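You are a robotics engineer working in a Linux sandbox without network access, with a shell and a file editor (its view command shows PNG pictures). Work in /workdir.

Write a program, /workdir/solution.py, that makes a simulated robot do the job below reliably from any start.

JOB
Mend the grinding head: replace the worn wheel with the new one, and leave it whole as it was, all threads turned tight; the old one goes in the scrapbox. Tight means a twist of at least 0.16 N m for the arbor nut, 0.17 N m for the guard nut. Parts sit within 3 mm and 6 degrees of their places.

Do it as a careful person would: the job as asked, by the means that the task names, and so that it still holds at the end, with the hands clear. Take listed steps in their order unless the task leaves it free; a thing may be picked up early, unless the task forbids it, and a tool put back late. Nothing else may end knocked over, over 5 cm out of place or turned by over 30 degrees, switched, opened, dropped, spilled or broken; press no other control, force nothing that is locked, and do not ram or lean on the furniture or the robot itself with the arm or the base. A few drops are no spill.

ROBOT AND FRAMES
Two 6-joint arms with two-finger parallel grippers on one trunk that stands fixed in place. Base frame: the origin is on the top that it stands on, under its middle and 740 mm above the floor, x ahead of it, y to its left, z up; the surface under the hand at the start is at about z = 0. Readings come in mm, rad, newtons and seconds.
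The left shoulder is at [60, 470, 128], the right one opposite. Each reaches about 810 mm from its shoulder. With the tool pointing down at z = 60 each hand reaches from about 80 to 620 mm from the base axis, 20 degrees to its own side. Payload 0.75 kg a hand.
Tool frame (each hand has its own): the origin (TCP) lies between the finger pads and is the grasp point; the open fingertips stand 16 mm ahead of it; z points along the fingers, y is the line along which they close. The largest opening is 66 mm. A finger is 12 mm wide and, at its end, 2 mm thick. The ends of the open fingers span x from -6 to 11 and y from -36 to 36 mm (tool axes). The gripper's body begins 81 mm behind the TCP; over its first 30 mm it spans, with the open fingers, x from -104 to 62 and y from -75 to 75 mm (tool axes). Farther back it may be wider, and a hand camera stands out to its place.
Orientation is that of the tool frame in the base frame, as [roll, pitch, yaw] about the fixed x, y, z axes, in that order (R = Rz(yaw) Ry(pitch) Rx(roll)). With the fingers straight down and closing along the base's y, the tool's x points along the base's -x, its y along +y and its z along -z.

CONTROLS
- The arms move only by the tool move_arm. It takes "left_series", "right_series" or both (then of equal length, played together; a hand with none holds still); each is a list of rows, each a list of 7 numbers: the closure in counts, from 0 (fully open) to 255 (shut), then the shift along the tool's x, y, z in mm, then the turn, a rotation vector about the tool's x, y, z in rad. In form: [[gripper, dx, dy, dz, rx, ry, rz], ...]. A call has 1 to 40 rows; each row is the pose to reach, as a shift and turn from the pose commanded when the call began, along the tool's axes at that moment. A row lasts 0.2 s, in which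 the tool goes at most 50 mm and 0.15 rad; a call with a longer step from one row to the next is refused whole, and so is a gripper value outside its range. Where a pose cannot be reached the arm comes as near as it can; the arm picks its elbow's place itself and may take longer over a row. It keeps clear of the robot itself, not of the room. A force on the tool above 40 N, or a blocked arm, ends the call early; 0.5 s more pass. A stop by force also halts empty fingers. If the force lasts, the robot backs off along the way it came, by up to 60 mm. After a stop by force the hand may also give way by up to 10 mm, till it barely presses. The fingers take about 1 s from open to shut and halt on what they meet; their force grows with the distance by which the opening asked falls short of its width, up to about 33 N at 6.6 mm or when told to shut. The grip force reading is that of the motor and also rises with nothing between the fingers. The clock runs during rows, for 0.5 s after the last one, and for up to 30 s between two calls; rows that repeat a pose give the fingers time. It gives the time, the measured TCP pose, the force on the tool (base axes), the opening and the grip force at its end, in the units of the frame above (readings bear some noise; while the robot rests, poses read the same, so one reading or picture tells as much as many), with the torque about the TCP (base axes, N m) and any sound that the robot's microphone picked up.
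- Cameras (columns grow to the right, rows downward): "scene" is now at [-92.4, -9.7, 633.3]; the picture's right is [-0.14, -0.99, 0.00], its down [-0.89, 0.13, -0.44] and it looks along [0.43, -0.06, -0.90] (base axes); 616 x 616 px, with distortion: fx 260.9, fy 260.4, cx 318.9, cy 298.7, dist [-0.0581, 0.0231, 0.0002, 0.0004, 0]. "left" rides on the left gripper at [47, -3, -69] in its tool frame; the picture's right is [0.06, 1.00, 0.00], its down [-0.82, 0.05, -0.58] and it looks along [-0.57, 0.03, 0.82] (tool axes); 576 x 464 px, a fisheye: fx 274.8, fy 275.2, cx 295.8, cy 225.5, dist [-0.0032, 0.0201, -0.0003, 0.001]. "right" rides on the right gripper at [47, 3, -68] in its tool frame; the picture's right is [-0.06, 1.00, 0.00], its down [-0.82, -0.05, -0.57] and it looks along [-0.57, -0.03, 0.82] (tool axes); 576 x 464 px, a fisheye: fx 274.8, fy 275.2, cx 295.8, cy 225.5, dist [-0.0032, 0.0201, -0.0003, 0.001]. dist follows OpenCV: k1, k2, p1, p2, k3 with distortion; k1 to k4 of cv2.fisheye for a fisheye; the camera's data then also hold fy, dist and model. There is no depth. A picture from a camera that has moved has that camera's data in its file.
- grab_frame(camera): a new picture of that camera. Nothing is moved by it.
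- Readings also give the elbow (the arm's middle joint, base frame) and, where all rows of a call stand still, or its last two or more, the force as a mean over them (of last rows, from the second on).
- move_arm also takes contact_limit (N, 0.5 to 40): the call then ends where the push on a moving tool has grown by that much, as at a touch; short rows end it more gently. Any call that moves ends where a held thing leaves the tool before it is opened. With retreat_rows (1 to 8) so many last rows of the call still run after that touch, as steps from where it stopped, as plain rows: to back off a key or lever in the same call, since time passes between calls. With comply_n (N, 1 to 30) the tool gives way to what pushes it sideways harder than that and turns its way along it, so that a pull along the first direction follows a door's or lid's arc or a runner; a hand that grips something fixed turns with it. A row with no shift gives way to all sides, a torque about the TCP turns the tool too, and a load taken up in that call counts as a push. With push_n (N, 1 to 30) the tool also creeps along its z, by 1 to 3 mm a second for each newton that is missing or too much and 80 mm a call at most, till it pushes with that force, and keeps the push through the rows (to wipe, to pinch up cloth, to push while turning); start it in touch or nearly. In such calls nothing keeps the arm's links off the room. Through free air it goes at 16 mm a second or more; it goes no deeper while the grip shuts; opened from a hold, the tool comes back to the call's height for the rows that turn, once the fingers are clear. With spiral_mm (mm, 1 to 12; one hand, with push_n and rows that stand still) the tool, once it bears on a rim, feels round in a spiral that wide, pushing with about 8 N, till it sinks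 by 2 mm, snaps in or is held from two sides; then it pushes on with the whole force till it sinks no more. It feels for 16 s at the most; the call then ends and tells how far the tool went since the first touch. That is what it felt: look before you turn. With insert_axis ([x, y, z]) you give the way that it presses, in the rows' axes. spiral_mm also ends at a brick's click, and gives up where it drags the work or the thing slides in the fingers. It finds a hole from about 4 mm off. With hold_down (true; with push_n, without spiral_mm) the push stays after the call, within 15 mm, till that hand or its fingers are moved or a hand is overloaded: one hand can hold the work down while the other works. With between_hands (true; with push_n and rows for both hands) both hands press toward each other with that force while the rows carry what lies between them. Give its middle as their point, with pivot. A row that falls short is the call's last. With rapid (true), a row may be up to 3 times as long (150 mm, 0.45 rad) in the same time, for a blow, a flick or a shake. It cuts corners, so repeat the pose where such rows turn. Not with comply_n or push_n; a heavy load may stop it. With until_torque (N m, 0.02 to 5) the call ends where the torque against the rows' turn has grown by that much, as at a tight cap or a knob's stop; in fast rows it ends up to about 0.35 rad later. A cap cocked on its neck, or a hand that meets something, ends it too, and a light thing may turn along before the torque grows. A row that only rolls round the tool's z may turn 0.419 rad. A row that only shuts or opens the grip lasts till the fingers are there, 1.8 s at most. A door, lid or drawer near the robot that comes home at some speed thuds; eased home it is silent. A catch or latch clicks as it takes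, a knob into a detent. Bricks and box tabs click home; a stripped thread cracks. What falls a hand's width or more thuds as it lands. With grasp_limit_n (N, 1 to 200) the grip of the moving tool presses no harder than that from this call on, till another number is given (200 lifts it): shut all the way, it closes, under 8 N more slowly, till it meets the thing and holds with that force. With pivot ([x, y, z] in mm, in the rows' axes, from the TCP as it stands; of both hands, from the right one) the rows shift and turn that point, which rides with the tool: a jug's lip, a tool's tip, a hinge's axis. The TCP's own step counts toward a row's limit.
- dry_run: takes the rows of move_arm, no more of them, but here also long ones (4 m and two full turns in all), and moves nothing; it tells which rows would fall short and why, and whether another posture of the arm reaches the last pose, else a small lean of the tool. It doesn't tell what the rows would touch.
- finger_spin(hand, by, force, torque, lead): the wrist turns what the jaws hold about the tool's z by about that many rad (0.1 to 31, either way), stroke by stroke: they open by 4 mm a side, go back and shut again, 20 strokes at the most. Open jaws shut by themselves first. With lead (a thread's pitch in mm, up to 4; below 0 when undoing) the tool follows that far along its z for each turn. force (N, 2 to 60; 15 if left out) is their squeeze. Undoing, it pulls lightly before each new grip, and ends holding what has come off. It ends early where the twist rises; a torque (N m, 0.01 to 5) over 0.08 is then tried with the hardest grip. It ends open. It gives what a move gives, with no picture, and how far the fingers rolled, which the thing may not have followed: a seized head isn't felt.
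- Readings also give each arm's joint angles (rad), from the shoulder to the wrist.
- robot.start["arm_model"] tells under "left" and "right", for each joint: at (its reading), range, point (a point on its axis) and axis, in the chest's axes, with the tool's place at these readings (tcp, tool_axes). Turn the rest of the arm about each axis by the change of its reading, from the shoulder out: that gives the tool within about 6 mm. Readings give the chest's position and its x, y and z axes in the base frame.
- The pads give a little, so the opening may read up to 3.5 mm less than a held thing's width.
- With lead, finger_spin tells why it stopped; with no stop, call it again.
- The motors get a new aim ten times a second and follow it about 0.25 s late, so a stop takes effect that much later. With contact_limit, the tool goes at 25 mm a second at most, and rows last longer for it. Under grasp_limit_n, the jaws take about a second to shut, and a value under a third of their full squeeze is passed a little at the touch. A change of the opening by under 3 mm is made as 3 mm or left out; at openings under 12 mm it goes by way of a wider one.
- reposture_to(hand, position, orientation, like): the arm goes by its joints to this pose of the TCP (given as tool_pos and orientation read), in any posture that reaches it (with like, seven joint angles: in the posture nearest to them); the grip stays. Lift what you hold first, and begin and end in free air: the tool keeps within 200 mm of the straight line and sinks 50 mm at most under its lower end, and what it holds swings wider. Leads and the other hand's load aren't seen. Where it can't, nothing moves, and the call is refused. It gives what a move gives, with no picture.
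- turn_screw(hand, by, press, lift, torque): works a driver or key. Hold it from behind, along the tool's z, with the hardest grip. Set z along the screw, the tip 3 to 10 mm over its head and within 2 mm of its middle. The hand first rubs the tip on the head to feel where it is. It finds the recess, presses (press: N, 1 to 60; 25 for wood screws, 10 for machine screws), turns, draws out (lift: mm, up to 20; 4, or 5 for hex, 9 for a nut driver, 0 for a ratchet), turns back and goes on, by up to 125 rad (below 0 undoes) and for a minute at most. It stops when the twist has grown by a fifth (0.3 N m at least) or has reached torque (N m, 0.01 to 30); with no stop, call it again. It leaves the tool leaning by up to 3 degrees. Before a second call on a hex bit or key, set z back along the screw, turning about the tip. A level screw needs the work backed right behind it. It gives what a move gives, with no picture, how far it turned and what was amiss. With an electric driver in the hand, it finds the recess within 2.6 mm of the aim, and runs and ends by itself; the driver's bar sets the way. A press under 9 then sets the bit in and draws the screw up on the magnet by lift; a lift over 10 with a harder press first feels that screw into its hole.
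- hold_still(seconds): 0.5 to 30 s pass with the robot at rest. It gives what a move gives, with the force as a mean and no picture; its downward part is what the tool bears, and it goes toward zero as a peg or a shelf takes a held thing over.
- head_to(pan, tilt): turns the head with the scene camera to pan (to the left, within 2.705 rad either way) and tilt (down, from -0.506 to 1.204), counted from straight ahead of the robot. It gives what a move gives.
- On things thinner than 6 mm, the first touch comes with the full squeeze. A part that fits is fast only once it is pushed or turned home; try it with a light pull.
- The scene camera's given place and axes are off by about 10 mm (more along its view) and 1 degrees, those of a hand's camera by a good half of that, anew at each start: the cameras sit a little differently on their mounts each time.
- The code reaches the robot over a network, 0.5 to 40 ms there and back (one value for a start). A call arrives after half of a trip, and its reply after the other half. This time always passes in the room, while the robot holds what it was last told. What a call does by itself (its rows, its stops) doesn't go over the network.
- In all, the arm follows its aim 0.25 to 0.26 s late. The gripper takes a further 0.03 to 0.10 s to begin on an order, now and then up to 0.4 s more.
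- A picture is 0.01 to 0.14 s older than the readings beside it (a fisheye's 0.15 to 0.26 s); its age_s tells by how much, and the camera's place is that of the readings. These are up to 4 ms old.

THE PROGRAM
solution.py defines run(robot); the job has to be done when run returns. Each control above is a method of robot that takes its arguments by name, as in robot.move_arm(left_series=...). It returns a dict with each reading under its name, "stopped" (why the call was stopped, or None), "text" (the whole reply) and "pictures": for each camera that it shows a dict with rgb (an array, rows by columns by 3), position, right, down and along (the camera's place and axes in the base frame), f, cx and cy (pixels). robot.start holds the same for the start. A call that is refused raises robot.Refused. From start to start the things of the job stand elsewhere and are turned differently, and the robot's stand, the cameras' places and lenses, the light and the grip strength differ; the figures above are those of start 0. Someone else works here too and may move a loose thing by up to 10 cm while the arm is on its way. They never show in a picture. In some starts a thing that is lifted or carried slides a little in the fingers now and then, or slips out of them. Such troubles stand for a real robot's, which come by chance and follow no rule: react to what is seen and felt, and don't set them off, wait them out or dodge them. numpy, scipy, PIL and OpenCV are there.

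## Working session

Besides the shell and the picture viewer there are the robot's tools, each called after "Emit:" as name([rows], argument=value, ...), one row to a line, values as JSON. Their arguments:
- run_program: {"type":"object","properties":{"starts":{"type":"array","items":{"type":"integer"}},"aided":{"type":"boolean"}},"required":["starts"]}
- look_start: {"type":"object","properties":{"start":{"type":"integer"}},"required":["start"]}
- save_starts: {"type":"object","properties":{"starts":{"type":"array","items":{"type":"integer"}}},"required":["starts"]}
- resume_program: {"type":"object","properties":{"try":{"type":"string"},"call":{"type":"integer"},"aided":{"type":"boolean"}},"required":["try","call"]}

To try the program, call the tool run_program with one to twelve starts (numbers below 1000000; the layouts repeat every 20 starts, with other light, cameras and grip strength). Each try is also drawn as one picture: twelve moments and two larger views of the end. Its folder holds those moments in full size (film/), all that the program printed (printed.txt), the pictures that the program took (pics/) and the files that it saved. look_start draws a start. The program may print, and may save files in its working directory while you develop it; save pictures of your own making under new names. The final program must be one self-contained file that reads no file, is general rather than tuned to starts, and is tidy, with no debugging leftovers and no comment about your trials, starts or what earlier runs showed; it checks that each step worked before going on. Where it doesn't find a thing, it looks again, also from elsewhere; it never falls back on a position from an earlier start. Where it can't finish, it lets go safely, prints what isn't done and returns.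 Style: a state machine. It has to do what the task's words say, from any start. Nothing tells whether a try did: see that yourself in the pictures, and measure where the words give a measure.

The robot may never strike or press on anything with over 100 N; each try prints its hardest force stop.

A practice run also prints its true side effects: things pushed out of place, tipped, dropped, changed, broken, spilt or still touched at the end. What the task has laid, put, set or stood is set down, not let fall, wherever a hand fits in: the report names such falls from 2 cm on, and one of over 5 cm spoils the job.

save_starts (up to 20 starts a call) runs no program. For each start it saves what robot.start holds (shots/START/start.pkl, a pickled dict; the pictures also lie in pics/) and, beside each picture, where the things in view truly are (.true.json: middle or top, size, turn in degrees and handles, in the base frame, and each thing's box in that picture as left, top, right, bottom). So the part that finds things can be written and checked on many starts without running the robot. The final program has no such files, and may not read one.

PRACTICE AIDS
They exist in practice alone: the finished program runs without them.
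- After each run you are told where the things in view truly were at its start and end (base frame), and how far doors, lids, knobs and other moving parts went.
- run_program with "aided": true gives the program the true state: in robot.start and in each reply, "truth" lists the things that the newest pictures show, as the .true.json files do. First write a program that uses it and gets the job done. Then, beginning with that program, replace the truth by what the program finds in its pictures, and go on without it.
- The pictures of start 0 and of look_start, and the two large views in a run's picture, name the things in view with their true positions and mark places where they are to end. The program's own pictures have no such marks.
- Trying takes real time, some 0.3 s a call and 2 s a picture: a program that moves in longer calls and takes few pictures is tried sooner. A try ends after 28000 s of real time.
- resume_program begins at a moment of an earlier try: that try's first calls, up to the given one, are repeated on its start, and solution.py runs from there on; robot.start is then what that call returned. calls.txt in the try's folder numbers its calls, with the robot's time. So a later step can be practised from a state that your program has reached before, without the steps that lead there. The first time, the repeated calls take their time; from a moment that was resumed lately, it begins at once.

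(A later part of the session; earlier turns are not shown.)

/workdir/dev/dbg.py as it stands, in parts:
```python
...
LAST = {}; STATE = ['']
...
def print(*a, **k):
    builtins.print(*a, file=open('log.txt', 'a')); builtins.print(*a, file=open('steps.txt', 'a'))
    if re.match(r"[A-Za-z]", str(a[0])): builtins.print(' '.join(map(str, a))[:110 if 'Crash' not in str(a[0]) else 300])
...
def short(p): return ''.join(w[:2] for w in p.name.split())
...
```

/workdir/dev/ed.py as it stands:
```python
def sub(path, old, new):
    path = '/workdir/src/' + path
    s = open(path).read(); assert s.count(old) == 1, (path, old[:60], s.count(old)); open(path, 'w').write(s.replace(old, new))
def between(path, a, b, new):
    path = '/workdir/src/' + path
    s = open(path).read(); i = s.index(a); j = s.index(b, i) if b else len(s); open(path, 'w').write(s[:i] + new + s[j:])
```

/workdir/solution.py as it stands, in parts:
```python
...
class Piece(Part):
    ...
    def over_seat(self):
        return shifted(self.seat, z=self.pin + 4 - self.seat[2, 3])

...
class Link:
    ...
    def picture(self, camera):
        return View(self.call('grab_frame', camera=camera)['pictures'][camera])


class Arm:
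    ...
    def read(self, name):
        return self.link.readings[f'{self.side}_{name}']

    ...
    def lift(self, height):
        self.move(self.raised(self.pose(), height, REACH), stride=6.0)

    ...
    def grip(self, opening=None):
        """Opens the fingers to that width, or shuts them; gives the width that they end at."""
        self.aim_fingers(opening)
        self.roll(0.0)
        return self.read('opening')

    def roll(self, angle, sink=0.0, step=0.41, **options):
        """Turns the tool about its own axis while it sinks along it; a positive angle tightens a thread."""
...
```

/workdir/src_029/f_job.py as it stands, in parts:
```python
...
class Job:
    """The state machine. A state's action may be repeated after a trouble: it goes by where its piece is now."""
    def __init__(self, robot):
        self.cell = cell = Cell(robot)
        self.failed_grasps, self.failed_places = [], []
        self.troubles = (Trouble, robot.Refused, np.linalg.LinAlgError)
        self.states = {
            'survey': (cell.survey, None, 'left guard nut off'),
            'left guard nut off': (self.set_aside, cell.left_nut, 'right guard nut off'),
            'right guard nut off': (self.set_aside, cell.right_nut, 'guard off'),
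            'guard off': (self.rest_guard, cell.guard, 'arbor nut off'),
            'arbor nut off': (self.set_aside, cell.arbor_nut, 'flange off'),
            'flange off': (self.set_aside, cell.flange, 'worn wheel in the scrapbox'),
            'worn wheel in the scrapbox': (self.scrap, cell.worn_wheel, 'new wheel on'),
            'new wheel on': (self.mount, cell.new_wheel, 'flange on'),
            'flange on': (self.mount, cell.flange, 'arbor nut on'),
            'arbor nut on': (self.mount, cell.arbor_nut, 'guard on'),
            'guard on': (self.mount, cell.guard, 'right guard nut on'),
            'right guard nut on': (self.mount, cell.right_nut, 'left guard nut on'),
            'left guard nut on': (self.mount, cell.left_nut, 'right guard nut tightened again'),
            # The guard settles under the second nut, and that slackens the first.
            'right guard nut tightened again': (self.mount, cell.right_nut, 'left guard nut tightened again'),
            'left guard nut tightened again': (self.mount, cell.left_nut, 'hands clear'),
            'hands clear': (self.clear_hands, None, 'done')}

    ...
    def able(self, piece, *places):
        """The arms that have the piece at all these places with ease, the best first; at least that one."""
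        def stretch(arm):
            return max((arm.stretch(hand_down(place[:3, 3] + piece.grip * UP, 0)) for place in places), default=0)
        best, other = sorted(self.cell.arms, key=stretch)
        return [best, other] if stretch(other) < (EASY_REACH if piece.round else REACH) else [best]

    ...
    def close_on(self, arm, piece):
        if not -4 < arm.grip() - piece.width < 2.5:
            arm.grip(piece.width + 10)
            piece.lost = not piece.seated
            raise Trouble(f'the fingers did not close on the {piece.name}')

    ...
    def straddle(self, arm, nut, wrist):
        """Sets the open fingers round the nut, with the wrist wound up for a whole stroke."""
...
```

View /workdir/view/a.jpg

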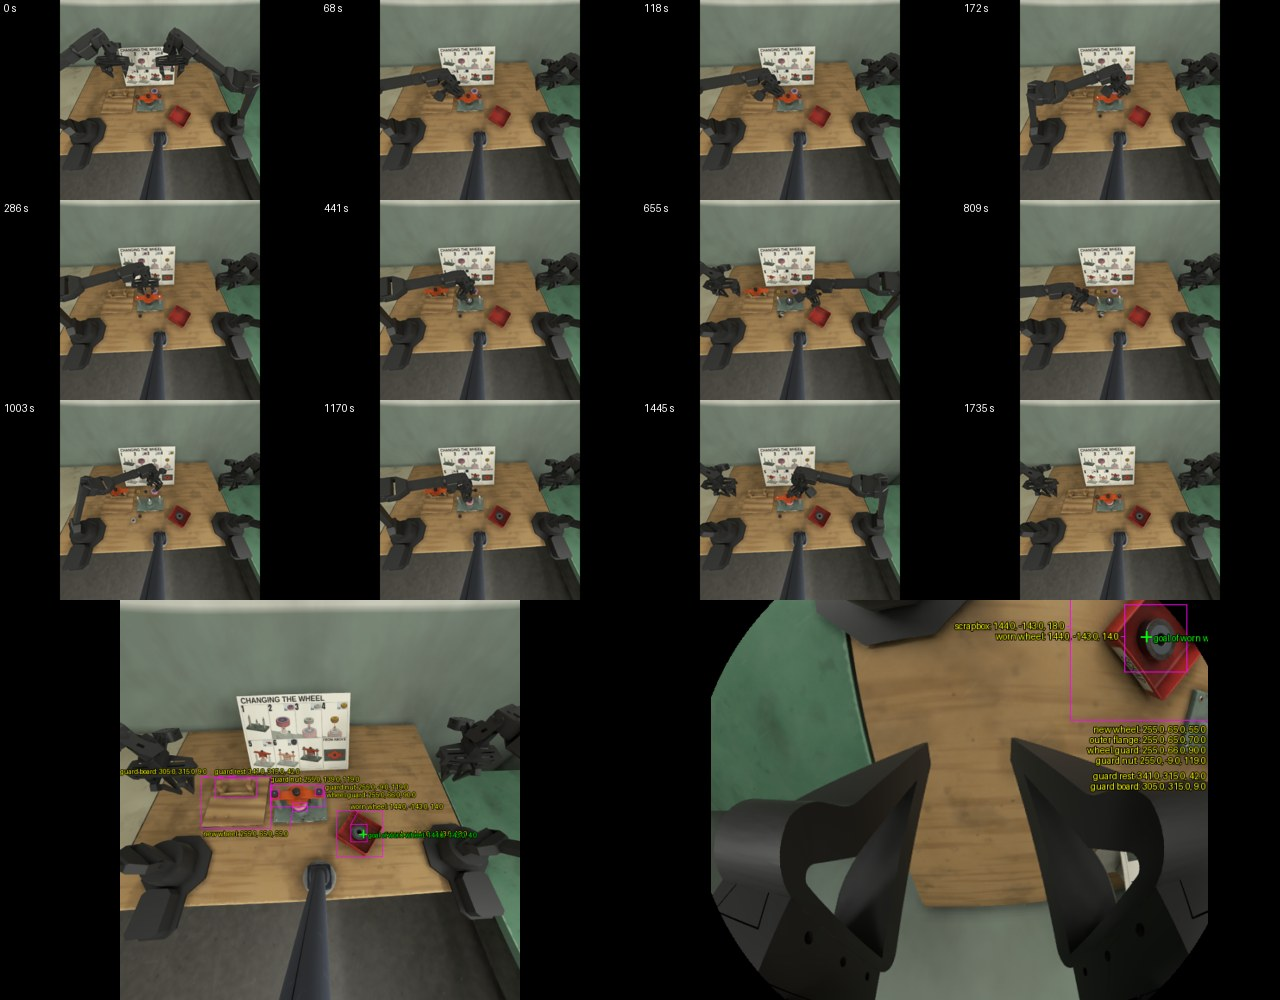

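```bash
cd /workdir; cat dev/slides.py | head -30; grep -l "DROP guard" runs/*/log.txt | while read f; do echo -n "$f: "; grep -A14 "DROP guard" $f | grep -m2 "DROP\| gu .*tilt" | sed 's/  */ /g' | cut -c1-110 | tr '\n' '|'; echo; done | grep -v lift
```

```text
import sys; sys.path.insert(0,'dev')
from off import *
np.set_printoptions(precision=1)
c=Job(Fake(pickle.load(open('shots/0/start.pkl','rb')))).cell; P={p.name:p for p in c.parts}
def key(n): return {'guard':'wheel guard','flange':'outer flange','board':'guard board'}.get(n,n.replace('left ','').replace('right ',''))
def true_centre(d,name,near):
    g=[t for t in d['truth0'] if t['name']=='wheel guard'][0]['centre']
    cs=[(np.array(t['centre'])-[*g[:2],0],t) for t in d['truth'] or [] if t['name']==key(name) and 'centre' in t]
    return min(cs,key=lambda x:norm(x[0]-near)) if cs else (None,None)
if __name__=='__main__':
  for run in sorted(glob.glob(f'runs/{sys.argv[1]}_*')):
    last=None; seq=[]; first={}; out=[]
    def flush():
        if len(seq)>1:
            a=np.array(seq); dd=a-a[0]
            if np.abs(dd[:,:3]).max()>2.2 or np.abs(dd[:,3]).max()>2.5: out.append(f"{last}: "+' '.join(f'({x:.0f},{z:.0f},{t:.0f}°)' for x,y,z,t in a[:7]))
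        seq.clear()
    for f in sorted(glob.glob(run+'/v*.pkl')):
        d=pickle.load(open(f,'rb'))
        if d['held']!=last: flush(); last=d['held']
        if last:
            p=P[last]; mid=(p.cloud.min(0)+p.cloud.max(0))/2; q,t=true_centre(d,last,d['tool'][:3,3])
            if q is not None: seq.append([*apply(inv(d['tool']),q),abs(t['tilt']-np.degrees(tilt(d['tool'])))])
        for n in ('new wheel','scrapbox','guard rest'):
            q,t=true_centre(d,n,0)
            if q is not None and n!=last and n not in d['seated']:
                if n in first and norm(q-first[n])>6 and not (n=='new wheel' and 'w' in first): out.append(f'{n} moved {q-first[n]} at {f[-8:]}')
                first[n]=q
            if last=='new wheel': first['w']=1
    flush(); print(run[5:],*out,sep='\n   ')
runs/025_start0/log.txt: DROP guard at [ 77. 212. 166.] 13/17|
runs/025_start1/log.txt: DROP guard at [ 62. 148. 166.] 10/17|
runs/025_start10/log.txt: DROP guard at [ 41. 62. 163.] 6/17|
runs/025_start11/log.txt: DROP guard at [ 29. 31. 163.] 4/17|
runs/025_start12/log.txt: DROP guard at [ 88. 252. 167.] 15/17|
runs/025_start15/log.txt: DROP guard at [ 65. 171. 164.] 11/17|
runs/025_start2/log.txt: DROP guard at [ 68. 174. 165.] 11/17|
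runs/025_start3/log.txt: DROP guard at [ 23. 15. 165.] 3/17|
runs/025_start5/log.txt: DROP guard at [ 74. 212. 183.] 13/18|
runs/025_start6/log.txt: DROP guard at [ 89. 252. 165.] 15/17|
```

```bash
cd /workdir; for r in 021 024 026 027 028; do python3 dev/slides.py $r 2>&1 | grep -v "^02\|moved" | awk -F: '{print $1}' ; done | sort | uniq -c; for r in 021 024 026 027 028; do python3 dev/slides.py $r 2>&1 | grep "^ *guard:" | cut -c1-150; done; for s in 0 1 2 3 5 6 10 11 12 15; do grep -A3 "DROP guard" runs/025_start$s/log.txt | tail -n +2 | head -2 | cut -c1-250; done
```

```text
     15    arbor nut
      3    flange
     11    guard
     16    left guard nut
      5    new wheel
     31    right guard nut
     11    worn wheel
   guard: (3,37,181°) (3,37,181°) (3,39,179°)
   guard: (3,41,181°) (3,41,181°) (2,42,178°)
   guard: (1,39,180°) (1,39,180°) (2,41,182°)
   guard: (2,40,180°) (2,40,180°) (4,43,184°)
   guard: (3,37,181°) (2,37,181°) (2,39,179°)
   guard: (2,40,180°) (2,40,180°) (4,43,176°)
   guard: (2,37,182°) (2,37,181°) (1,39,179°)
   guard: (3,36,181°) (3,36,181°) (3,39,179°)
   guard: (1,37,181°) (2,37,181°) (0,39,178°)
   guard: (2,38,180°) (3,42,178°)
   guard: (2,40,181°) (2,40,181°) (2,42,180°)
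G [{'centre': [292.0, 219.0, 50.0], 'size': [180.0, 84.0, 90.0], 'tilt': 135}]
END c159 real488
G [{'centre': [269.0, 215.0, 34.0], 'size': [180.0, 84.0, 90.0], 'tilt': 50}]
END c149 real494
G [{'centre': [286.0, 188.0, 54.0], 'size': [180.0, 84.0, 90.0], 'tilt': 166}]
END c150 real471
G [{'centre': [451.0, 100.0, 39.0], 'size': [180.0, 84.0, 90.0], 'tilt': 135}]
END c157 real492
G [{'centre': [288.0, 181.0, 49.0], 'size': [180.0, 84.0, 90.0], 'tilt': 135}]
END c144 real455
G [{'centre': [345.0, 317.0, 59.0], 'size': [180.0, 84.0, 90.0], 'tilt': 0}]
END c155 real493
G [{'centre': [438.0, 140.0, 39.0], 'size': [180.0, 84.0, 90.0], 'tilt': 135}]
END c165 real485
G [{'centre': [380.0, 120.0, 43.0], 'size': [180.0, 84.0, 90.0], 'tilt': 123}]
END c153 real485
G [{'centre': [412.0, 231.0, 44.0], 'size': [180.0, 84.0, 90.0], 'tilt': 148}]
END c155 real492
G [{'centre': [125.0, 118.0, 41.0], 'size': [180.0, 84.0, 90.0], 'tilt': 140}]
END c154 real473
```

```bash
cd /workdir; ls runs/029_start116/pics | grep png | tr '\n' ' ' | sed 's/.png//g; s/_left/L/g; s/_right/R/g; s/_scene/S/g'; echo; grep grab runs/029_start116/calls.txt | awk '$2>480 && $2<900 {printf "%s:%d ", $1, $2}'
```

```text
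000L 000R 000S 003L 007R 008S 011L 014L 018L 022L 072L 076L 091L 094L 099L 145L 148L 160L 164L 167L 171L 173L 176L 196L 200L 202L 241L 243L 246L 264L 268L 271L 277L 279L 284L 287L 290R 292R 295R 298L 301L 304L 308S 310L 312L 314L 316L 319L 321L 324L 328L 331R 333R 337S 339L 341L 343L 345L 349L 351L 354R 357R 360L 363S 365L 367L 369L 371L 373L 375L 378L 381L 384L 393L 397L 402L 404L 406L 422L 425L 428L 432L 434L 436L 450L 454L 457L 467L 469L 482L 487R 491R 501R 503R 505R 523R 528L 532L 542L 544L 546L 550L 571L 574L 578L 583L 585L 590L 603L 606L 611L 616L 618L 620L 624L 637L 640L 643L 699L 702L 704L 711L 713L 717L 735L 738L 742L 748L 750L 752L 759L 776L 781R 784R 838R 843L 847L 851L 853L 855L 857L 872L 877L 879L 930L 935R 938R 962R 967L 971L 986L 
252:488 254:494 256:499 259:516 261:526 264:542 267:557 269:562 271:568 273:572 275:579 277:590 279:599 282:611 285:621 288:640 290:649 293:661 295:666 297:672 299:681 301:692 304:703 306:709 309:727 311:736 314:753 317:766 319:770 321:777 323:780 325:783 327:789 329:800 331:809 334:819 337:822 346:832 350:836 355:841 357:843 359:847 374:862 377:867 380:869 384:874 386:875 388:877 402:891 405:899 
```

```bash
cd /workdir; python3 - <<'E'
import cv2, glob, numpy as np
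ims = []
for n in (268, 284, 287, 295, 301, 304, 310, 319, 345, 367, 375, 384):
    f = glob.glob(f'runs/029_start116/pics/{n:03d}_*.png')[0]; im = cv2.resize(cv2.imread(f), (360, 290), interpolation=cv2.INTER_AREA)
    cv2.putText(im, str(n), (5, 20), 0, 0.7, (0, 255, 255), 2); ims.append(im)
cv2.imwrite('view/a.jpg', np.vstack([np.hstack(ims[i:i + 4]) for i in (0, 4, 8)]))
E
```

```text
(no output)
```

View /workdir/view/a.jpg

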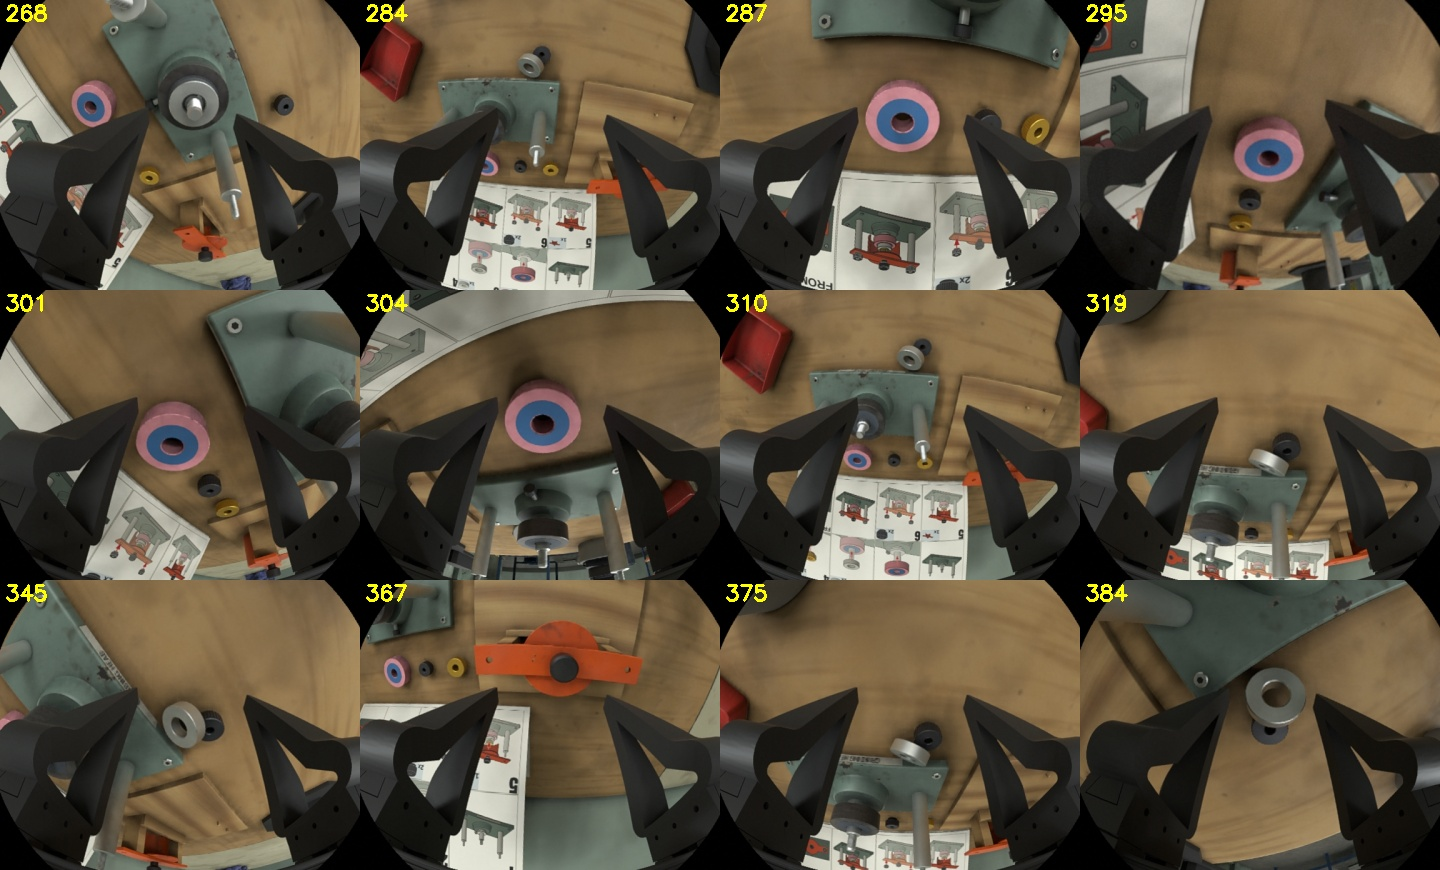

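```bash
cd /workdir; cat > dev/e4.py <<'E'
exec(open('/workdir/dev/ed.py').read())
sub('f_job.py', "(Trouble, robot.Refused, np.linalg.LinAlgError)", "(Trouble, robot.Refused, ValueError, cv2.error)")
E
python3 dev/e4.py; cat > dev/x10.py <<'E'

# tightness probe: true turn of a finished nut against the twist that is read
def true_yaw(job, arm, nut):
    job.cell.link.picture(arm.side); g = [t for t in job.cell.truth0 if t['name'] == 'wheel guard'][0]['centre']
    c = [t for t in LAST['truth'] or [] if t['name'] == nut.name.replace('left ', '').replace('right ', '') and abs(t['centre'][1] - g[1] - nut.seat[1, 3]) < 10]
    return c[0]['yaw'] if c else np.nan
def probe(job, nut):
    arm = job.able(nut, nut.over_seat())[0]; job.straddle(arm, nut, -2.0); y0 = true_yaw(job, arm, nut); free = []
    for _ in range(3): arm.roll(0.04); free.append(arm.read('torque')[2])
    job.close_on(arm, nut); out = []
    for _ in range(12):
        arm.roll(0.025); M = arm.read('torque')[2]; out.append(f'{abs(M):.2f}:{(y0 - true_yaw(job, arm, nut) + 180) % 360 - 180:.0f}')
        if abs(M) > 0.33: break
    print(f' PROBE {short(nut)} free{free}', *out)
    arm.grip(nut.width + 9); arm.lift(nut.top + 8); nut.pose = nut.seat
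_mount = Job.mount
def mount(self, piece):
    _mount(self, piece)
    if piece is self.cell.arbor_nut: probe(self, piece)
    if STATE[0] == 'left guard nut tightened again': probe(self, self.cell.right_nut); probe(self, self.cell.left_nut)
Job.mount = mount
E
bash dev/build.sh; cat dev/x8.py dev/x10.py >> solution.py; echo "SEED=2; NDROPS=3; LIFT_SHARE=0.1; STATES=[s for s in STATES if s not in ('guard off', 'guard on')]" >> solution.py; python3 -m py_compile solution.py && echo ok; rm -rf runs/027_*/pics runs/025_*/pics runs/024_*/pics
```

```text
ok
```

Emit:
run_program(starts=[23,24,26,27,30,32,33,37,25,31,35,36], aided=true)

```text
start 23: the program ran to its end; ended at 1952 s after 1075 calls; force stops 0; side effects: none; picture: runs/030_start23/film.png
truly, at the start (base frame, mm): wheel guard middle [255.0, 65.0, 90.0], turned -90.0 degrees; new wheel middle [233.0, -215.0, 10.0], turned -67.0 degrees; guard nut middle [255.0, 139.0, 118.0], turned -90.0 degrees; guard nut middle [255.0, -9.0, 118.0], turned -90.0 degrees; worn wheel middle [255.0, 65.0, 55.0], turned -90.0 degrees; scrapbox top [390.0, -175.0, 4.0], turned -87.0 degrees; guard rest middle [341.0, 315.0, 42.0], turned -90.0 degrees; scrapbox middle [390.0, -175.0, 18.0], turned -87.0 degrees; guard board middle [305.0, 315.0, 9.0], turned -90.0 degrees; wheel change leaflet middle [593.0, -3.0, 133.0], turned -91.0 degrees
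truly, at the end (base frame, mm): wheel guard middle [255.0, 65.0, 90.0], turned -90.0 degrees; new wheel middle [255.0, 65.0, 55.0], turned 32.0 degrees; outer flange middle [255.0, 65.0, 70.0], turned -162.0 degrees; guard nut middle [255.0, 139.0, 118.0], turned -95.0 degrees; guard nut middle [255.0, -9.0, 118.0], turned 19.0 degrees; worn wheel middle [391.0, -173.0, 14.0], turned 153.0 degrees; scrapbox top [390.0, -175.0, 4.0], turned -87.0 degrees; guard rest middle [341.0, 315.0, 42.0], turned -90.0 degrees; guard board middle [305.0, 315.0, 9.0], turned -90.0 degrees; scrapbox middle [390.0, -175.0, 18.0], turned -87.0 degrees
left guard nut off: let fall (carry)
GOT legunu in 109 [180, '?', 83, 0] ] tilt0
right guard nut off: let fall (carry)
GOT rigunu in 22 [0] ] tilt0
The arbor nut holds 0.49 N m.
right guard nut on: let fall (carry)
GOT rigunu in 51 [0] ] tilt0
The right guard nut holds 0.40 N m.
The left guard nut holds 0.38 N m.
The right guard nut holds 0.45 N m.
The left guard nut holds 0.32 N m.
The new wheel is on, the nuts are tight and the worn wheel is in the scrapbox.
END c1075 real2371

start 24: the program ran to its end; ended at 1845 s after 1009 calls; force stops 0; side effects: none; picture: runs/030_start24/film.png
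truly, at the start (base frame, mm): wheel guard middle [255.0, 65.0, 90.0], turned -90.0 degrees; new wheel middle [396.0, -104.0, 10.0], turned 94.0 degrees; guard nut middle [255.0, 139.0, 118.0], turned -90.0 degrees; guard nut middle [255.0, -9.0, 118.0], turned -90.0 degrees; worn wheel middle [255.0, 65.0, 55.0], turned -90.0 degrees; scrapbox top [272.0, -162.0, 4.0], turned -6.0 degrees; guard rest middle [341.0, 315.0, 42.0], turned -90.0 degrees; scrapbox middle [272.0, -162.0, 18.0], turned -6.0 degrees; guard board middle [305.0, 315.0, 9.0], turned -90.0 degrees; wheel change leaflet middle [585.0, 1.0, 133.0], turned -92.0 degrees
truly, at the end (base frame, mm): wheel guard middle [256.0, 64.0, 90.0], turned -90.0 degrees; new wheel middle [255.0, 65.0, 55.0], turned 34.0 degrees; guard nut middle [255.0, 139.0, 119.0], turned 33.0 degrees; guard nut middle [255.0, -9.0, 119.0], turned -146.0 degrees; worn wheel middle [272.0, -161.0, 14.0], turned -111.0 degrees; scrapbox top [272.0, -162.0, 4.0], turned -6.0 degrees; guard rest middle [341.0, 315.0, 42.0], turned -90.0 degrees; guard board middle [305.0, 315.0, 9.0], turned -90.0 degrees; scrapbox middle [272.0, -162.0, 18.0], turned -6.0 degrees
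right guard nut off: let fall (carry)
GOT rigunu in 97 [180, 89, 0] ] tilt0
worn wheel in the scrapbox: let fall (carry)
GOT wowh in 28 [0] tilt179
flange on: let fall (lift)
GOT fl in 18 [0] ] tilt0
The arbor nut holds 0.49 N m.
The right guard nut holds 0.38 N m.
left guard nut on: the left guard nut slipped out of the fingers
The left guard nut holds 0.34 N m.
The right guard nut holds 0.34 N m.
The left guard nut holds 0.25 N m.
The new wheel is on, the nuts are tight and the worn wheel is in the scrapbox.
END c1009 real2317

start 26: the program ran to its end; ended at 1716 s after 974 calls; force stops 0; side effects: none; picture: runs/030_start26/film.png
truly, at the start (base frame, mm): wheel guard middle [255.0, 65.0, 90.0], turned -90.0 degrees; new wheel middle [162.0, -31.0, 10.0], turned -161.0 degrees; guard nut middle [255.0, 139.0, 118.0], turned -90.0 degrees; guard nut middle [255.0, -9.0, 118.0], turned -90.0 degrees; worn wheel middle [255.0, 65.0, 55.0], turned -90.0 degrees; scrapbox top [336.0, -143.0, 4.0], turned -128.0 degrees; guard rest middle [341.0, 315.0, 42.0], turned -90.0 degrees; scrapbox middle [336.0, -143.0, 18.0], turned -128.0 degrees; guard board middle [305.0, 315.0, 9.0], turned -90.0 degrees; wheel change leaflet middle [582.0, 39.0, 133.0], turned -101.0 degrees
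truly, at the end (base frame, mm): wheel guard middle [255.0, 64.0, 90.0], turned -90.0 degrees; new wheel middle [255.0, 65.0, 55.0], turned -92.0 degrees; outer flange middle [255.0, 65.0, 70.0], turned 111.0 degrees; guard nut middle [255.0, 139.0, 118.0], turned 48.0 degrees; guard nut middle [255.0, -9.0, 119.0], turned -129.0 degrees; worn wheel middle [336.0, -143.0, 14.0], turned 159.0 degrees; scrapbox top [334.0, -144.0, 4.0], turned -128.0 degrees; guard rest middle [341.0, 315.0, 42.0], turned -90.0 degrees; guard board middle [305.0, 315.0, 9.0], turned -90.0 degrees; scrapbox middle [334.0, -144.0, 18.0], turned -128.0 degrees
left guard nut off: let fall (lift)
GOT legunu in 21 [] ] tilt1
arbor nut on: let fall (carry)
arbor nut on: the left hand does not get to its place
GOT arnu in 88 [88, 0] ] tilt1
The arbor nut holds 0.39 N m.
right guard nut on: let fall (lift)
GOT rigunu in 23 [0] ] tilt0
The right guard nut holds 0.40 N m.
The left guard nut holds 0.43 N m.
The right guard nut holds 0.38 N m.
The left guard nut holds 0.39 N m.
The new wheel is on, the nuts are tight and the worn wheel is in the scrapbox.
END c974 real2134

start 27: the program ran to its end; ended at 1843 s after 670 calls; force stops 0; side effects: worn wheel on the floor; worn wheel was dropped, not set down; picture: runs/030_start27/film.png
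truly, at the start (base frame, mm): wheel guard middle [255.0, 65.0, 90.0], turned -90.0 degrees; new wheel middle [351.0, -86.0, 10.0], turned -91.0 degrees; guard nut middle [255.0, 139.0, 118.0], turned -90.0 degrees; guard nut middle [255.0, -9.0, 118.0], turned -90.0 degrees; worn wheel middle [255.0, 65.0, 55.0], turned -90.0 degrees; scrapbox top [199.0, -155.0, 4.0], turned -125.0 degrees; guard rest middle [341.0, 315.0, 42.0], turned -90.0 degrees; guard board middle [305.0, 315.0, 9.0], turned -90.0 degrees; scrapbox middle [199.0, -155.0, 18.0], turned -125.0 degrees; wheel change leaflet middle [537.0, -57.0, 133.0], turned -83.0 degrees
truly, at the end (base frame, mm): wheel guard middle [342.0, 314.0, 59.0], turned -90.0 degrees; new wheel middle [351.0, -86.0, 10.0], turned -91.0 degrees; outer flange middle [359.0, 148.0, 6.0], turned -110.0 degrees; arbor nut middle [388.0, 86.0, 8.0], turned -93.0 degrees; guard nut middle [90.0, -197.0, 9.0], turned -124.0 degrees; guard nut middle [405.0, -46.0, 9.0], turned -166.0 degrees; scrapbox top [189.0, -149.0, 4.0], turned -126.0 degrees; guard rest middle [341.0, 315.0, 42.0], turned -90.0 degrees; guard board middle [305.0, 315.0, 9.0], turned -90.0 degrees; scrapbox middle [189.0, -149.0, 18.0], turned -126.0 degrees
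left guard nut off: let fall (carry)
GOT legunu in 80 [146, 180, 87, 0] ] tilt0
arbor nut off: let fall (carry)
GOT arnu in 100 [180, 92, 0] ] tilt1
flange off: the flange slipped out of the fingers
worn wheel in the scrapbox: let fall (carry)
worn wheel in the scrapbox: the worn wheel is nowhere in view
worn wheel in the scrapbox: the worn wheel is nowhere in view
worn wheel in the scrapbox: the worn wheel is nowhere in view
worn wheel in the scrapbox: the worn wheel is nowhere in view
worn wheel in the scrapbox: the worn wheel is nowhere in view
Not done: worn wheel in the scrapbox, new wheel on, flange on, arbor nut on, guard on, right guard nut on, lef
END c670 real2519

start 30: the program ran to its end; ended at 1711 s after 979 calls; force stops 0; side effects: none; picture: runs/030_start30/film.png
truly, at the start (base frame, mm): wheel guard middle [255.0, 65.0, 90.0], turned -90.0 degrees; new wheel middle [371.0, 97.0, 10.0], turned 112.0 degrees; guard nut middle [255.0, 139.0, 118.0], turned -90.0 degrees; guard nut middle [255.0, -9.0, 118.0], turned -90.0 degrees; worn wheel middle [255.0, 65.0, 55.0], turned -90.0 degrees; scrapbox top [332.0, -147.0, 4.0], turned 22.0 degrees; scrapbox middle [332.0, -147.0, 18.0], turned 22.0 degrees; guard rest middle [341.0, 315.0, 42.0], turned -90.0 degrees; guard board middle [305.0, 315.0, 9.0], turned -90.0 degrees; wheel change leaflet middle [562.0, 85.0, 133.0], turned -84.0 degrees
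truly, at the end (base frame, mm): wheel guard middle [254.0, 66.0, 90.0], turned -90.0 degrees; new wheel middle [255.0, 65.0, 55.0], turned 92.0 degrees; outer flange middle [255.0, 65.0, 70.0], turned -40.0 degrees; guard nut middle [255.0, 139.0, 118.0], turned -147.0 degrees; guard nut middle [255.0, -9.0, 119.0], turned -101.0 degrees; worn wheel middle [333.0, -144.0, 14.0], turned 133.0 degrees; scrapbox top [331.0, -145.0, 4.0], turned 22.0 degrees; guard rest middle [341.0, 315.0, 42.0], turned -90.0 degrees; guard board middle [305.0, 315.0, 9.0], turned -90.0 degrees; scrapbox middle [331.0, -145.0, 18.0], turned 22.0 degrees
right guard nut off: let fall (carry)
GOT rigunu in 27 [0] ] tilt0
worn wheel in the scrapbox: let fall (carry)
GOT wowh in 68 ['?', 0] ] tilt0
new wheel on: let fall (lift)
GOT newh in 19 [0] ] tilt0
The arbor nut holds 0.41 N m.
The right guard nut holds 0.37 N m.
The left guard nut holds 0.34 N m.
The right guard nut holds 0.34 N m.
The left guard nut holds 0.29 N m.
The new wheel is on, the nuts are tight and the worn wheel is in the scrapbox.
END c979 real2100

start 32: the program ran to its end; ended at 2069 s after 1120 calls; force stops 0; side effects: none; picture: runs/030_start32/film.png
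truly, at the start (base frame, mm): wheel guard middle [255.0, 65.0, 90.0], turned -90.0 degrees; new wheel middle [379.0, 134.0, 10.0], turned 66.0 degrees; guard nut middle [255.0, 139.0, 118.0], turned -90.0 degrees; guard nut middle [255.0, -9.0, 118.0], turned -90.0 degrees; worn wheel middle [255.0, 65.0, 55.0], turned -90.0 degrees; scrapbox top [268.0, -215.0, 4.0], turned -115.0 degrees; scrapbox middle [268.0, -215.0, 18.0], turned -115.0 degrees; guard rest middle [341.0, 315.0, 42.0], turned -90.0 degrees; guard board middle [305.0, 315.0, 9.0], turned -90.0 degrees; wheel change leaflet middle [549.0, 111.0, 133.0], turned -86.0 degrees
truly, at the end (base frame, mm): 
right guard nut off: let fall (carry)
right guard nut off: the right guard nut slipped out of the fingers
GOT rigunu in 118 [180, 88, 0, 0] ] tilt0
arbor nut off: the arbor nut slipped out of the fingers
flange off: the flange slipped out of the fingers
flange off: let fall (carry)
GOT fl in 24 [0] tilt180
worn wheel in the scrapbox: let fall (carry)
GOT wowh in 34 [0] tilt180
The arbor nut holds 0.48 N m.
The right guard nut holds 0.35 N m.
The left guard nut holds 0.40 N m.
The right guard nut holds 0.38 N m.
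The left guard nut holds 0.32 N m.
The new wheel is on, the nuts are tight and the worn wheel is in the scrapbox.
END c1120 real2568

start 33: the program ran to its end; ended at 1620 s after 915 calls; force stops 0; side effects: none; picture: runs/030_start33/film.png
truly, at the start (base frame, mm): wheel guard middle [255.0, 65.0, 90.0], turned -90.0 degrees; new wheel middle [142.0, -56.0, 10.0], turned 175.0 degrees; guard nut middle [255.0, 139.0, 118.0], turned -90.0 degrees; guard nut middle [255.0, -9.0, 118.0], turned -90.0 degrees; worn wheel middle [255.0, 65.0, 55.0], turned -90.0 degrees; scrapbox top [311.0, -250.0, 4.0], turned -60.0 degrees; guard rest middle [341.0, 315.0, 42.0], turned -90.0 degrees; scrapbox middle [311.0, -250.0, 18.0], turned -60.0 degrees; wheel change leaflet middle [512.0, -27.0, 133.0], turned -91.0 degrees; guard board middle [305.0, 315.0, 9.0], turned -90.0 degrees
truly, at the end (base frame, mm): wheel guard middle [256.0, 64.0, 90.0], turned -90.0 degrees; new wheel middle [255.0, 65.0, 55.0], turned -145.0 degrees; outer flange middle [255.0, 65.0, 70.0], turned -120.0 degrees; guard nut middle [255.0, 139.0, 118.0], turned 152.0 degrees; guard nut middle [255.0, -9.0, 118.0], turned -71.0 degrees; worn wheel middle [312.0, -251.0, 14.0], turned 129.0 degrees; scrapbox top [311.0, -250.0, 4.0], turned -60.0 degrees; guard rest middle [341.0, 315.0, 42.0], turned -90.0 degrees; guard board middle [305.0, 315.0, 9.0], turned -90.0 degrees; scrapbox middle [311.0, -250.0, 18.0], turned -60.0 degrees
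left guard nut off: let fall (lift)
GOT legunu in 13 [] ] tilt0
arbor nut on: let fall (carry)
GOT arnu in 25 [0] ] tilt0
The arbor nut holds 0.48 N m.
right guard nut on: let fall (carry)
GOT rigunu in 24 [0] ] tilt0
The right guard nut holds 0.38 N m.
The left guard nut holds 0.37 N m.
The right guard nut holds 0.36 N m.
The left guard nut holds 0.28 N m.
The new wheel is on, the nuts are tight and the worn wheel is in the scrapbox.
END c915 real1960

start 37: the program ran to its end; ended at 2097 s after 1149 calls; force stops 0; side effects: none; picture: runs/030_start37/film.png
truly, at the start (base frame, mm): wheel guard middle [255.0, 65.0, 90.0], turned -90.0 degrees; new wheel middle [340.0, -1.0, 10.0], turned -178.0 degrees; guard nut middle [255.0, 139.0, 118.0], turned -90.0 degrees; guard nut middle [255.0, -9.0, 118.0], turned -90.0 degrees; worn wheel middle [255.0, 65.0, 55.0], turned -90.0 degrees; scrapbox top [281.0, -230.0, 4.0], turned -89.0 degrees; guard rest middle [341.0, 315.0, 42.0], turned -90.0 degrees; wheel change leaflet middle [519.0, -51.0, 133.0], turned -79.0 degrees; guard board middle [305.0, 315.0, 9.0], turned -90.0 degrees; scrapbox middle [281.0, -230.0, 18.0], turned -89.0 degrees
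truly, at the end (base frame, mm): wheel guard middle [254.0, 65.0, 90.0], turned -90.0 degrees; new wheel middle [255.0, 65.0, 55.0], turned -75.0 degrees; guard nut middle [255.0, 139.0, 118.0], turned -58.0 degrees; guard nut middle [255.0, -9.0, 119.0], turned 90.0 degrees; worn wheel middle [283.0, -233.0, 14.0], turned -128.0 degrees; scrapbox top [281.0, -230.0, 4.0], turned -89.0 degrees; guard rest middle [341.0, 315.0, 42.0], turned -90.0 degrees; guard board middle [305.0, 315.0, 9.0], turned -90.0 degrees; scrapbox middle [281.0, -230.0, 18.0], turned -89.0 degrees
left guard nut off: the left guard nut slipped out of the fingers
arbor nut off: let fall (carry)
GOT arnu in 66 [180, 0] ] tilt1
The arbor nut holds 0.25 N m.
right guard nut on: let fall (carry)
GOT rigunu in 100 [92, 87, 0] ] tilt0
The right guard nut holds 0.28 N m.
The left guard nut holds 0.26 N m.
The right guard nut holds 0.36 N m.
The left guard nut holds 0.26 N m.
The new wheel is on, the nuts are tight and the worn wheel is in the scrapbox.
END c1149 real2549

start 25: the program ran to its end; ended at 1781 s after 980 calls; force stops 0; side effects: none; picture: runs/030_start25/film.png
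truly, at the start (base frame, mm): wheel guard middle [255.0, -35.0, 90.0], turned -90.0 degrees; new wheel middle [164.0, -45.0, 10.0], turned 168.0 degrees; guard nut middle [255.0, 39.0, 118.0], turned -90.0 degrees; guard nut middle [255.0, -109.0, 118.0], turned -90.0 degrees; worn wheel middle [255.0, -35.0, 55.0], turned -90.0 degrees; scrapbox top [192.0, -233.0, 4.0], turned 71.0 degrees; guard rest middle [341.0, 215.0, 42.0], turned -90.0 degrees; scrapbox middle [192.0, -233.0, 18.0], turned 71.0 degrees; guard board middle [305.0, 215.0, 9.0], turned -90.0 degrees; wheel change leaflet middle [601.0, -125.0, 133.0], turned -84.0 degrees
truly, at the end (base frame, mm): wheel guard middle [255.0, -34.0, 90.0], turned -90.0 degrees; new wheel middle [255.0, -35.0, 55.0], turned 118.0 degrees; outer flange middle [255.0, -35.0, 70.0], turned 73.0 degrees; arbor nut middle [255.0, -35.0, 84.0], turned -161.0 degrees; guard nut middle [255.0, 39.0, 119.0], turned -72.0 degrees; guard nut middle [255.0, -109.0, 119.0], turned 94.0 degrees; worn wheel middle [192.0, -232.0, 14.0], turned -81.0 degrees; scrapbox top [191.0, -233.0, 4.0], turned 70.0 degrees; scrapbox middle [191.0, -233.0, 18.0], turned 70.0 degrees; guard rest middle [341.0, 215.0, 42.0], turned -90.0 degrees; guard board middle [305.0, 215.0, 9.0], turned -90.0 degrees
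left guard nut off: let fall (lift)
GOT legunu in 21 [] ] tilt0
flange off: let fall (carry)
GOT fl in 46 [47] ] tilt0
The arbor nut holds 0.48 N m.
right guard nut on: let fall (carry)
GOT rigunu in 107 [180, '?', 86, 0] ] tilt0
The right guard nut holds 0.37 N m.
The left guard nut holds 0.36 N m.
The right guard nut holds 0.25 N m.
The left guard nut holds 0.37 N m.
The new wheel is on, the nuts are tight and the worn wheel is in the scrapbox.
END c980 real2162

start 31: the program ran to its end; ended at 1556 s after 802 calls; force stops 0; side effects: none; picture: runs/030_start31/film.png
truly, at the start (base frame, mm): wheel guard middle [255.0, 15.0, 90.0], turned -90.0 degrees; new wheel middle [257.0, -162.0, 10.0], turned -136.0 degrees; guard nut middle [255.0, 89.0, 118.0], turned -90.0 degrees; guard nut middle [255.0, -59.0, 118.0], turned -90.0 degrees; worn wheel middle [255.0, 15.0, 55.0], turned -90.0 degrees; scrapbox top [258.0, -303.0, 4.0], turned -74.0 degrees; wheel change leaflet middle [504.0, -93.0, 133.0], turned -105.0 degrees; guard rest middle [341.0, 265.0, 42.0], turned -90.0 degrees; scrapbox middle [258.0, -303.0, 18.0], turned -74.0 degrees; guard board middle [305.0, 265.0, 9.0], turned -90.0 degrees
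truly, at the end (base frame, mm): wheel guard middle [255.0, 14.0, 90.0], turned -90.0 degrees; new wheel middle [255.0, 15.0, 55.0], turned -137.0 degrees; outer flange middle [255.0, 15.0, 70.0], turned -120.0 degrees; guard nut middle [255.0, 89.0, 118.0], turned -126.0 degrees; guard nut middle [255.0, -59.0, 119.0], turned -21.0 degrees; worn wheel middle [259.0, -302.0, 14.0], turned -124.0 degrees; scrapbox top [258.0, -303.0, 4.0], turned -74.0 degrees; scrapbox middle [258.0, -303.0, 18.0], turned -74.0 degrees; guard rest middle [341.0, 265.0, 42.0], turned -90.0 degrees; guard board middle [305.0, 265.0, 9.0], turned -90.0 degrees; wheel change leaflet middle [504.0, -93.0, 133.0], turned -105.0 degrees
right guard nut off: let fall (carry)
GOT rigunu in 29 [0] ] tilt0
The arbor nut holds 0.25 N m.
right guard nut on: let fall (carry)
The right guard nut holds 0.34 N m.
GOT legunu in 66 [] ] tilt0
left guard nut on: let fall (carry)
GOT legunu in 22 [0] ] tilt0
The left guard nut holds 0.27 N m.
The right guard nut holds 0.34 N m.
The left guard nut holds 0.41 N m.
The new wheel is on, the nuts are tight and the worn wheel is in the scrapbox.
END c802 real1936

start 35: the program ran to its end; ended at 2459 s after 1109 calls; force stops 0; side effects: none; picture: runs/030_start35/film.png
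truly, at the start (base frame, mm): wheel guard middle [205.0, 15.0, 90.0], turned -90.0 degrees; new wheel middle [290.0, -139.0, 10.0], turned -13.0 degrees; guard nut middle [205.0, 89.0, 118.0], turned -90.0 degrees; guard nut middle [205.0, -59.0, 118.0], turned -90.0 degrees; worn wheel middle [205.0, 15.0, 55.0], turned -90.0 degrees; scrapbox top [216.0, -280.0, 4.0], turned -69.0 degrees; scrapbox middle [216.0, -280.0, 18.0], turned -69.0 degrees; guard rest middle [291.0, 265.0, 42.0], turned -90.0 degrees; wheel change leaflet middle [536.0, -67.0, 133.0], turned -83.0 degrees; guard board middle [255.0, 265.0, 9.0], turned -90.0 degrees
truly, at the end (base frame, mm): wheel guard middle [205.0, 14.0, 90.0], turned -90.0 degrees; new wheel middle [205.0, 15.0, 55.0], turned -32.0 degrees; guard nut middle [205.0, 89.0, 118.0], turned -82.0 degrees; guard nut middle [205.0, -59.0, 119.0], turned -43.0 degrees; worn wheel middle [216.0, -280.0, 14.0], turned -119.0 degrees; scrapbox top [216.0, -280.0, 4.0], turned -69.0 degrees; guard rest middle [291.0, 267.0, 42.0], turned -89.0 degrees; scrapbox middle [216.0, -280.0, 18.0], turned -69.0 degrees; guard board middle [256.0, 267.0, 9.0], turned -89.0 degrees
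left guard nut off: let fall (carry)
left guard nut off: the left guard nut slipped out of the fingers
left guard nut off: the left guard nut could not be taken
GOT legunu in 260 [88, 51, 50, '?', '?', 59, 59, 53, 50, 55, 57, 59, '?', 58, 142, 90, 57, 0] ] tilt0
arbor nut off: let fall (lift)
GOT arnu in 18 [] ] tilt0
flange off: let fall (carry)
GOT fl in 18 [0] ] tilt0
The arbor nut holds 0.35 N m.
The right guard nut holds 0.36 N m.
The left guard nut holds 0.37 N m.
The right guard nut holds 0.36 N m.
The left guard nut holds 0.35 N m.
The new wheel is on, the nuts are tight and the worn wheel is in the scrapbox.
END c1109 real3205

start 36: the program ran to its end; ended at 1922 s after 1069 calls; force stops 0; side effects: none; picture: runs/030_start36/film.png
truly, at the start (base frame, mm): wheel guard middle [255.0, 65.0, 90.0], turned -90.0 degrees; new wheel middle [372.0, 33.0, 10.0], turned -177.0 degrees; guard nut middle [255.0, 139.0, 118.0], turned -90.0 degrees; guard nut middle [255.0, -9.0, 118.0], turned -90.0 degrees; worn wheel middle [255.0, 65.0, 55.0], turned -90.0 degrees; scrapbox top [144.0, -143.0, 4.0], turned 53.0 degrees; guard rest middle [341.0, 315.0, 42.0], turned -90.0 degrees; guard board middle [305.0, 315.0, 9.0], turned -90.0 degrees; scrapbox middle [144.0, -143.0, 18.0], turned 53.0 degrees; wheel change leaflet middle [540.0, 71.0, 133.0], turned -90.0 degrees
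truly, at the end (base frame, mm): wheel guard middle [255.0, 65.0, 90.0], turned -90.0 degrees; new wheel middle [255.0, 65.0, 55.0], turned -177.0 degrees; guard nut middle [255.0, 139.0, 118.0], turned -12.0 degrees; guard nut middle [255.0, -9.0, 119.0], turned -103.0 degrees; worn wheel middle [144.0, -144.0, 14.0], turned -152.0 degrees; scrapbox top [144.0, -143.0, 4.0], turned 53.0 degrees; guard rest middle [341.0, 315.0, 42.0], turned -90.0 degrees; guard board middle [305.0, 315.0, 9.0], turned -90.0 degrees; scrapbox middle [144.0, -143.0, 18.0], turned 53.0 degrees; wheel change leaflet middle [540.0, 71.0, 133.0], turned -90.0 degrees
flange on: let fall (carry)
GOT fl in 18 [0] ] tilt1
flange on: the flange slipped out of the fingers
arbor nut on: let fall (carry)
GOT arnu in 121 [180, 90, 90, 0] ] tilt0
The arbor nut holds 0.42 N m.
right guard nut on: let fall (carry)
GOT rigunu in 24 [0] ] tilt0
The right guard nut holds 0.41 N m.
The left guard nut holds 0.35 N m.
The right guard nut holds 0.35 N m.
The left guard nut holds 0.39 N m.
The new wheel is on, the nuts are tight and the worn wheel is in the scrapbox.
END c1069 real2407
```

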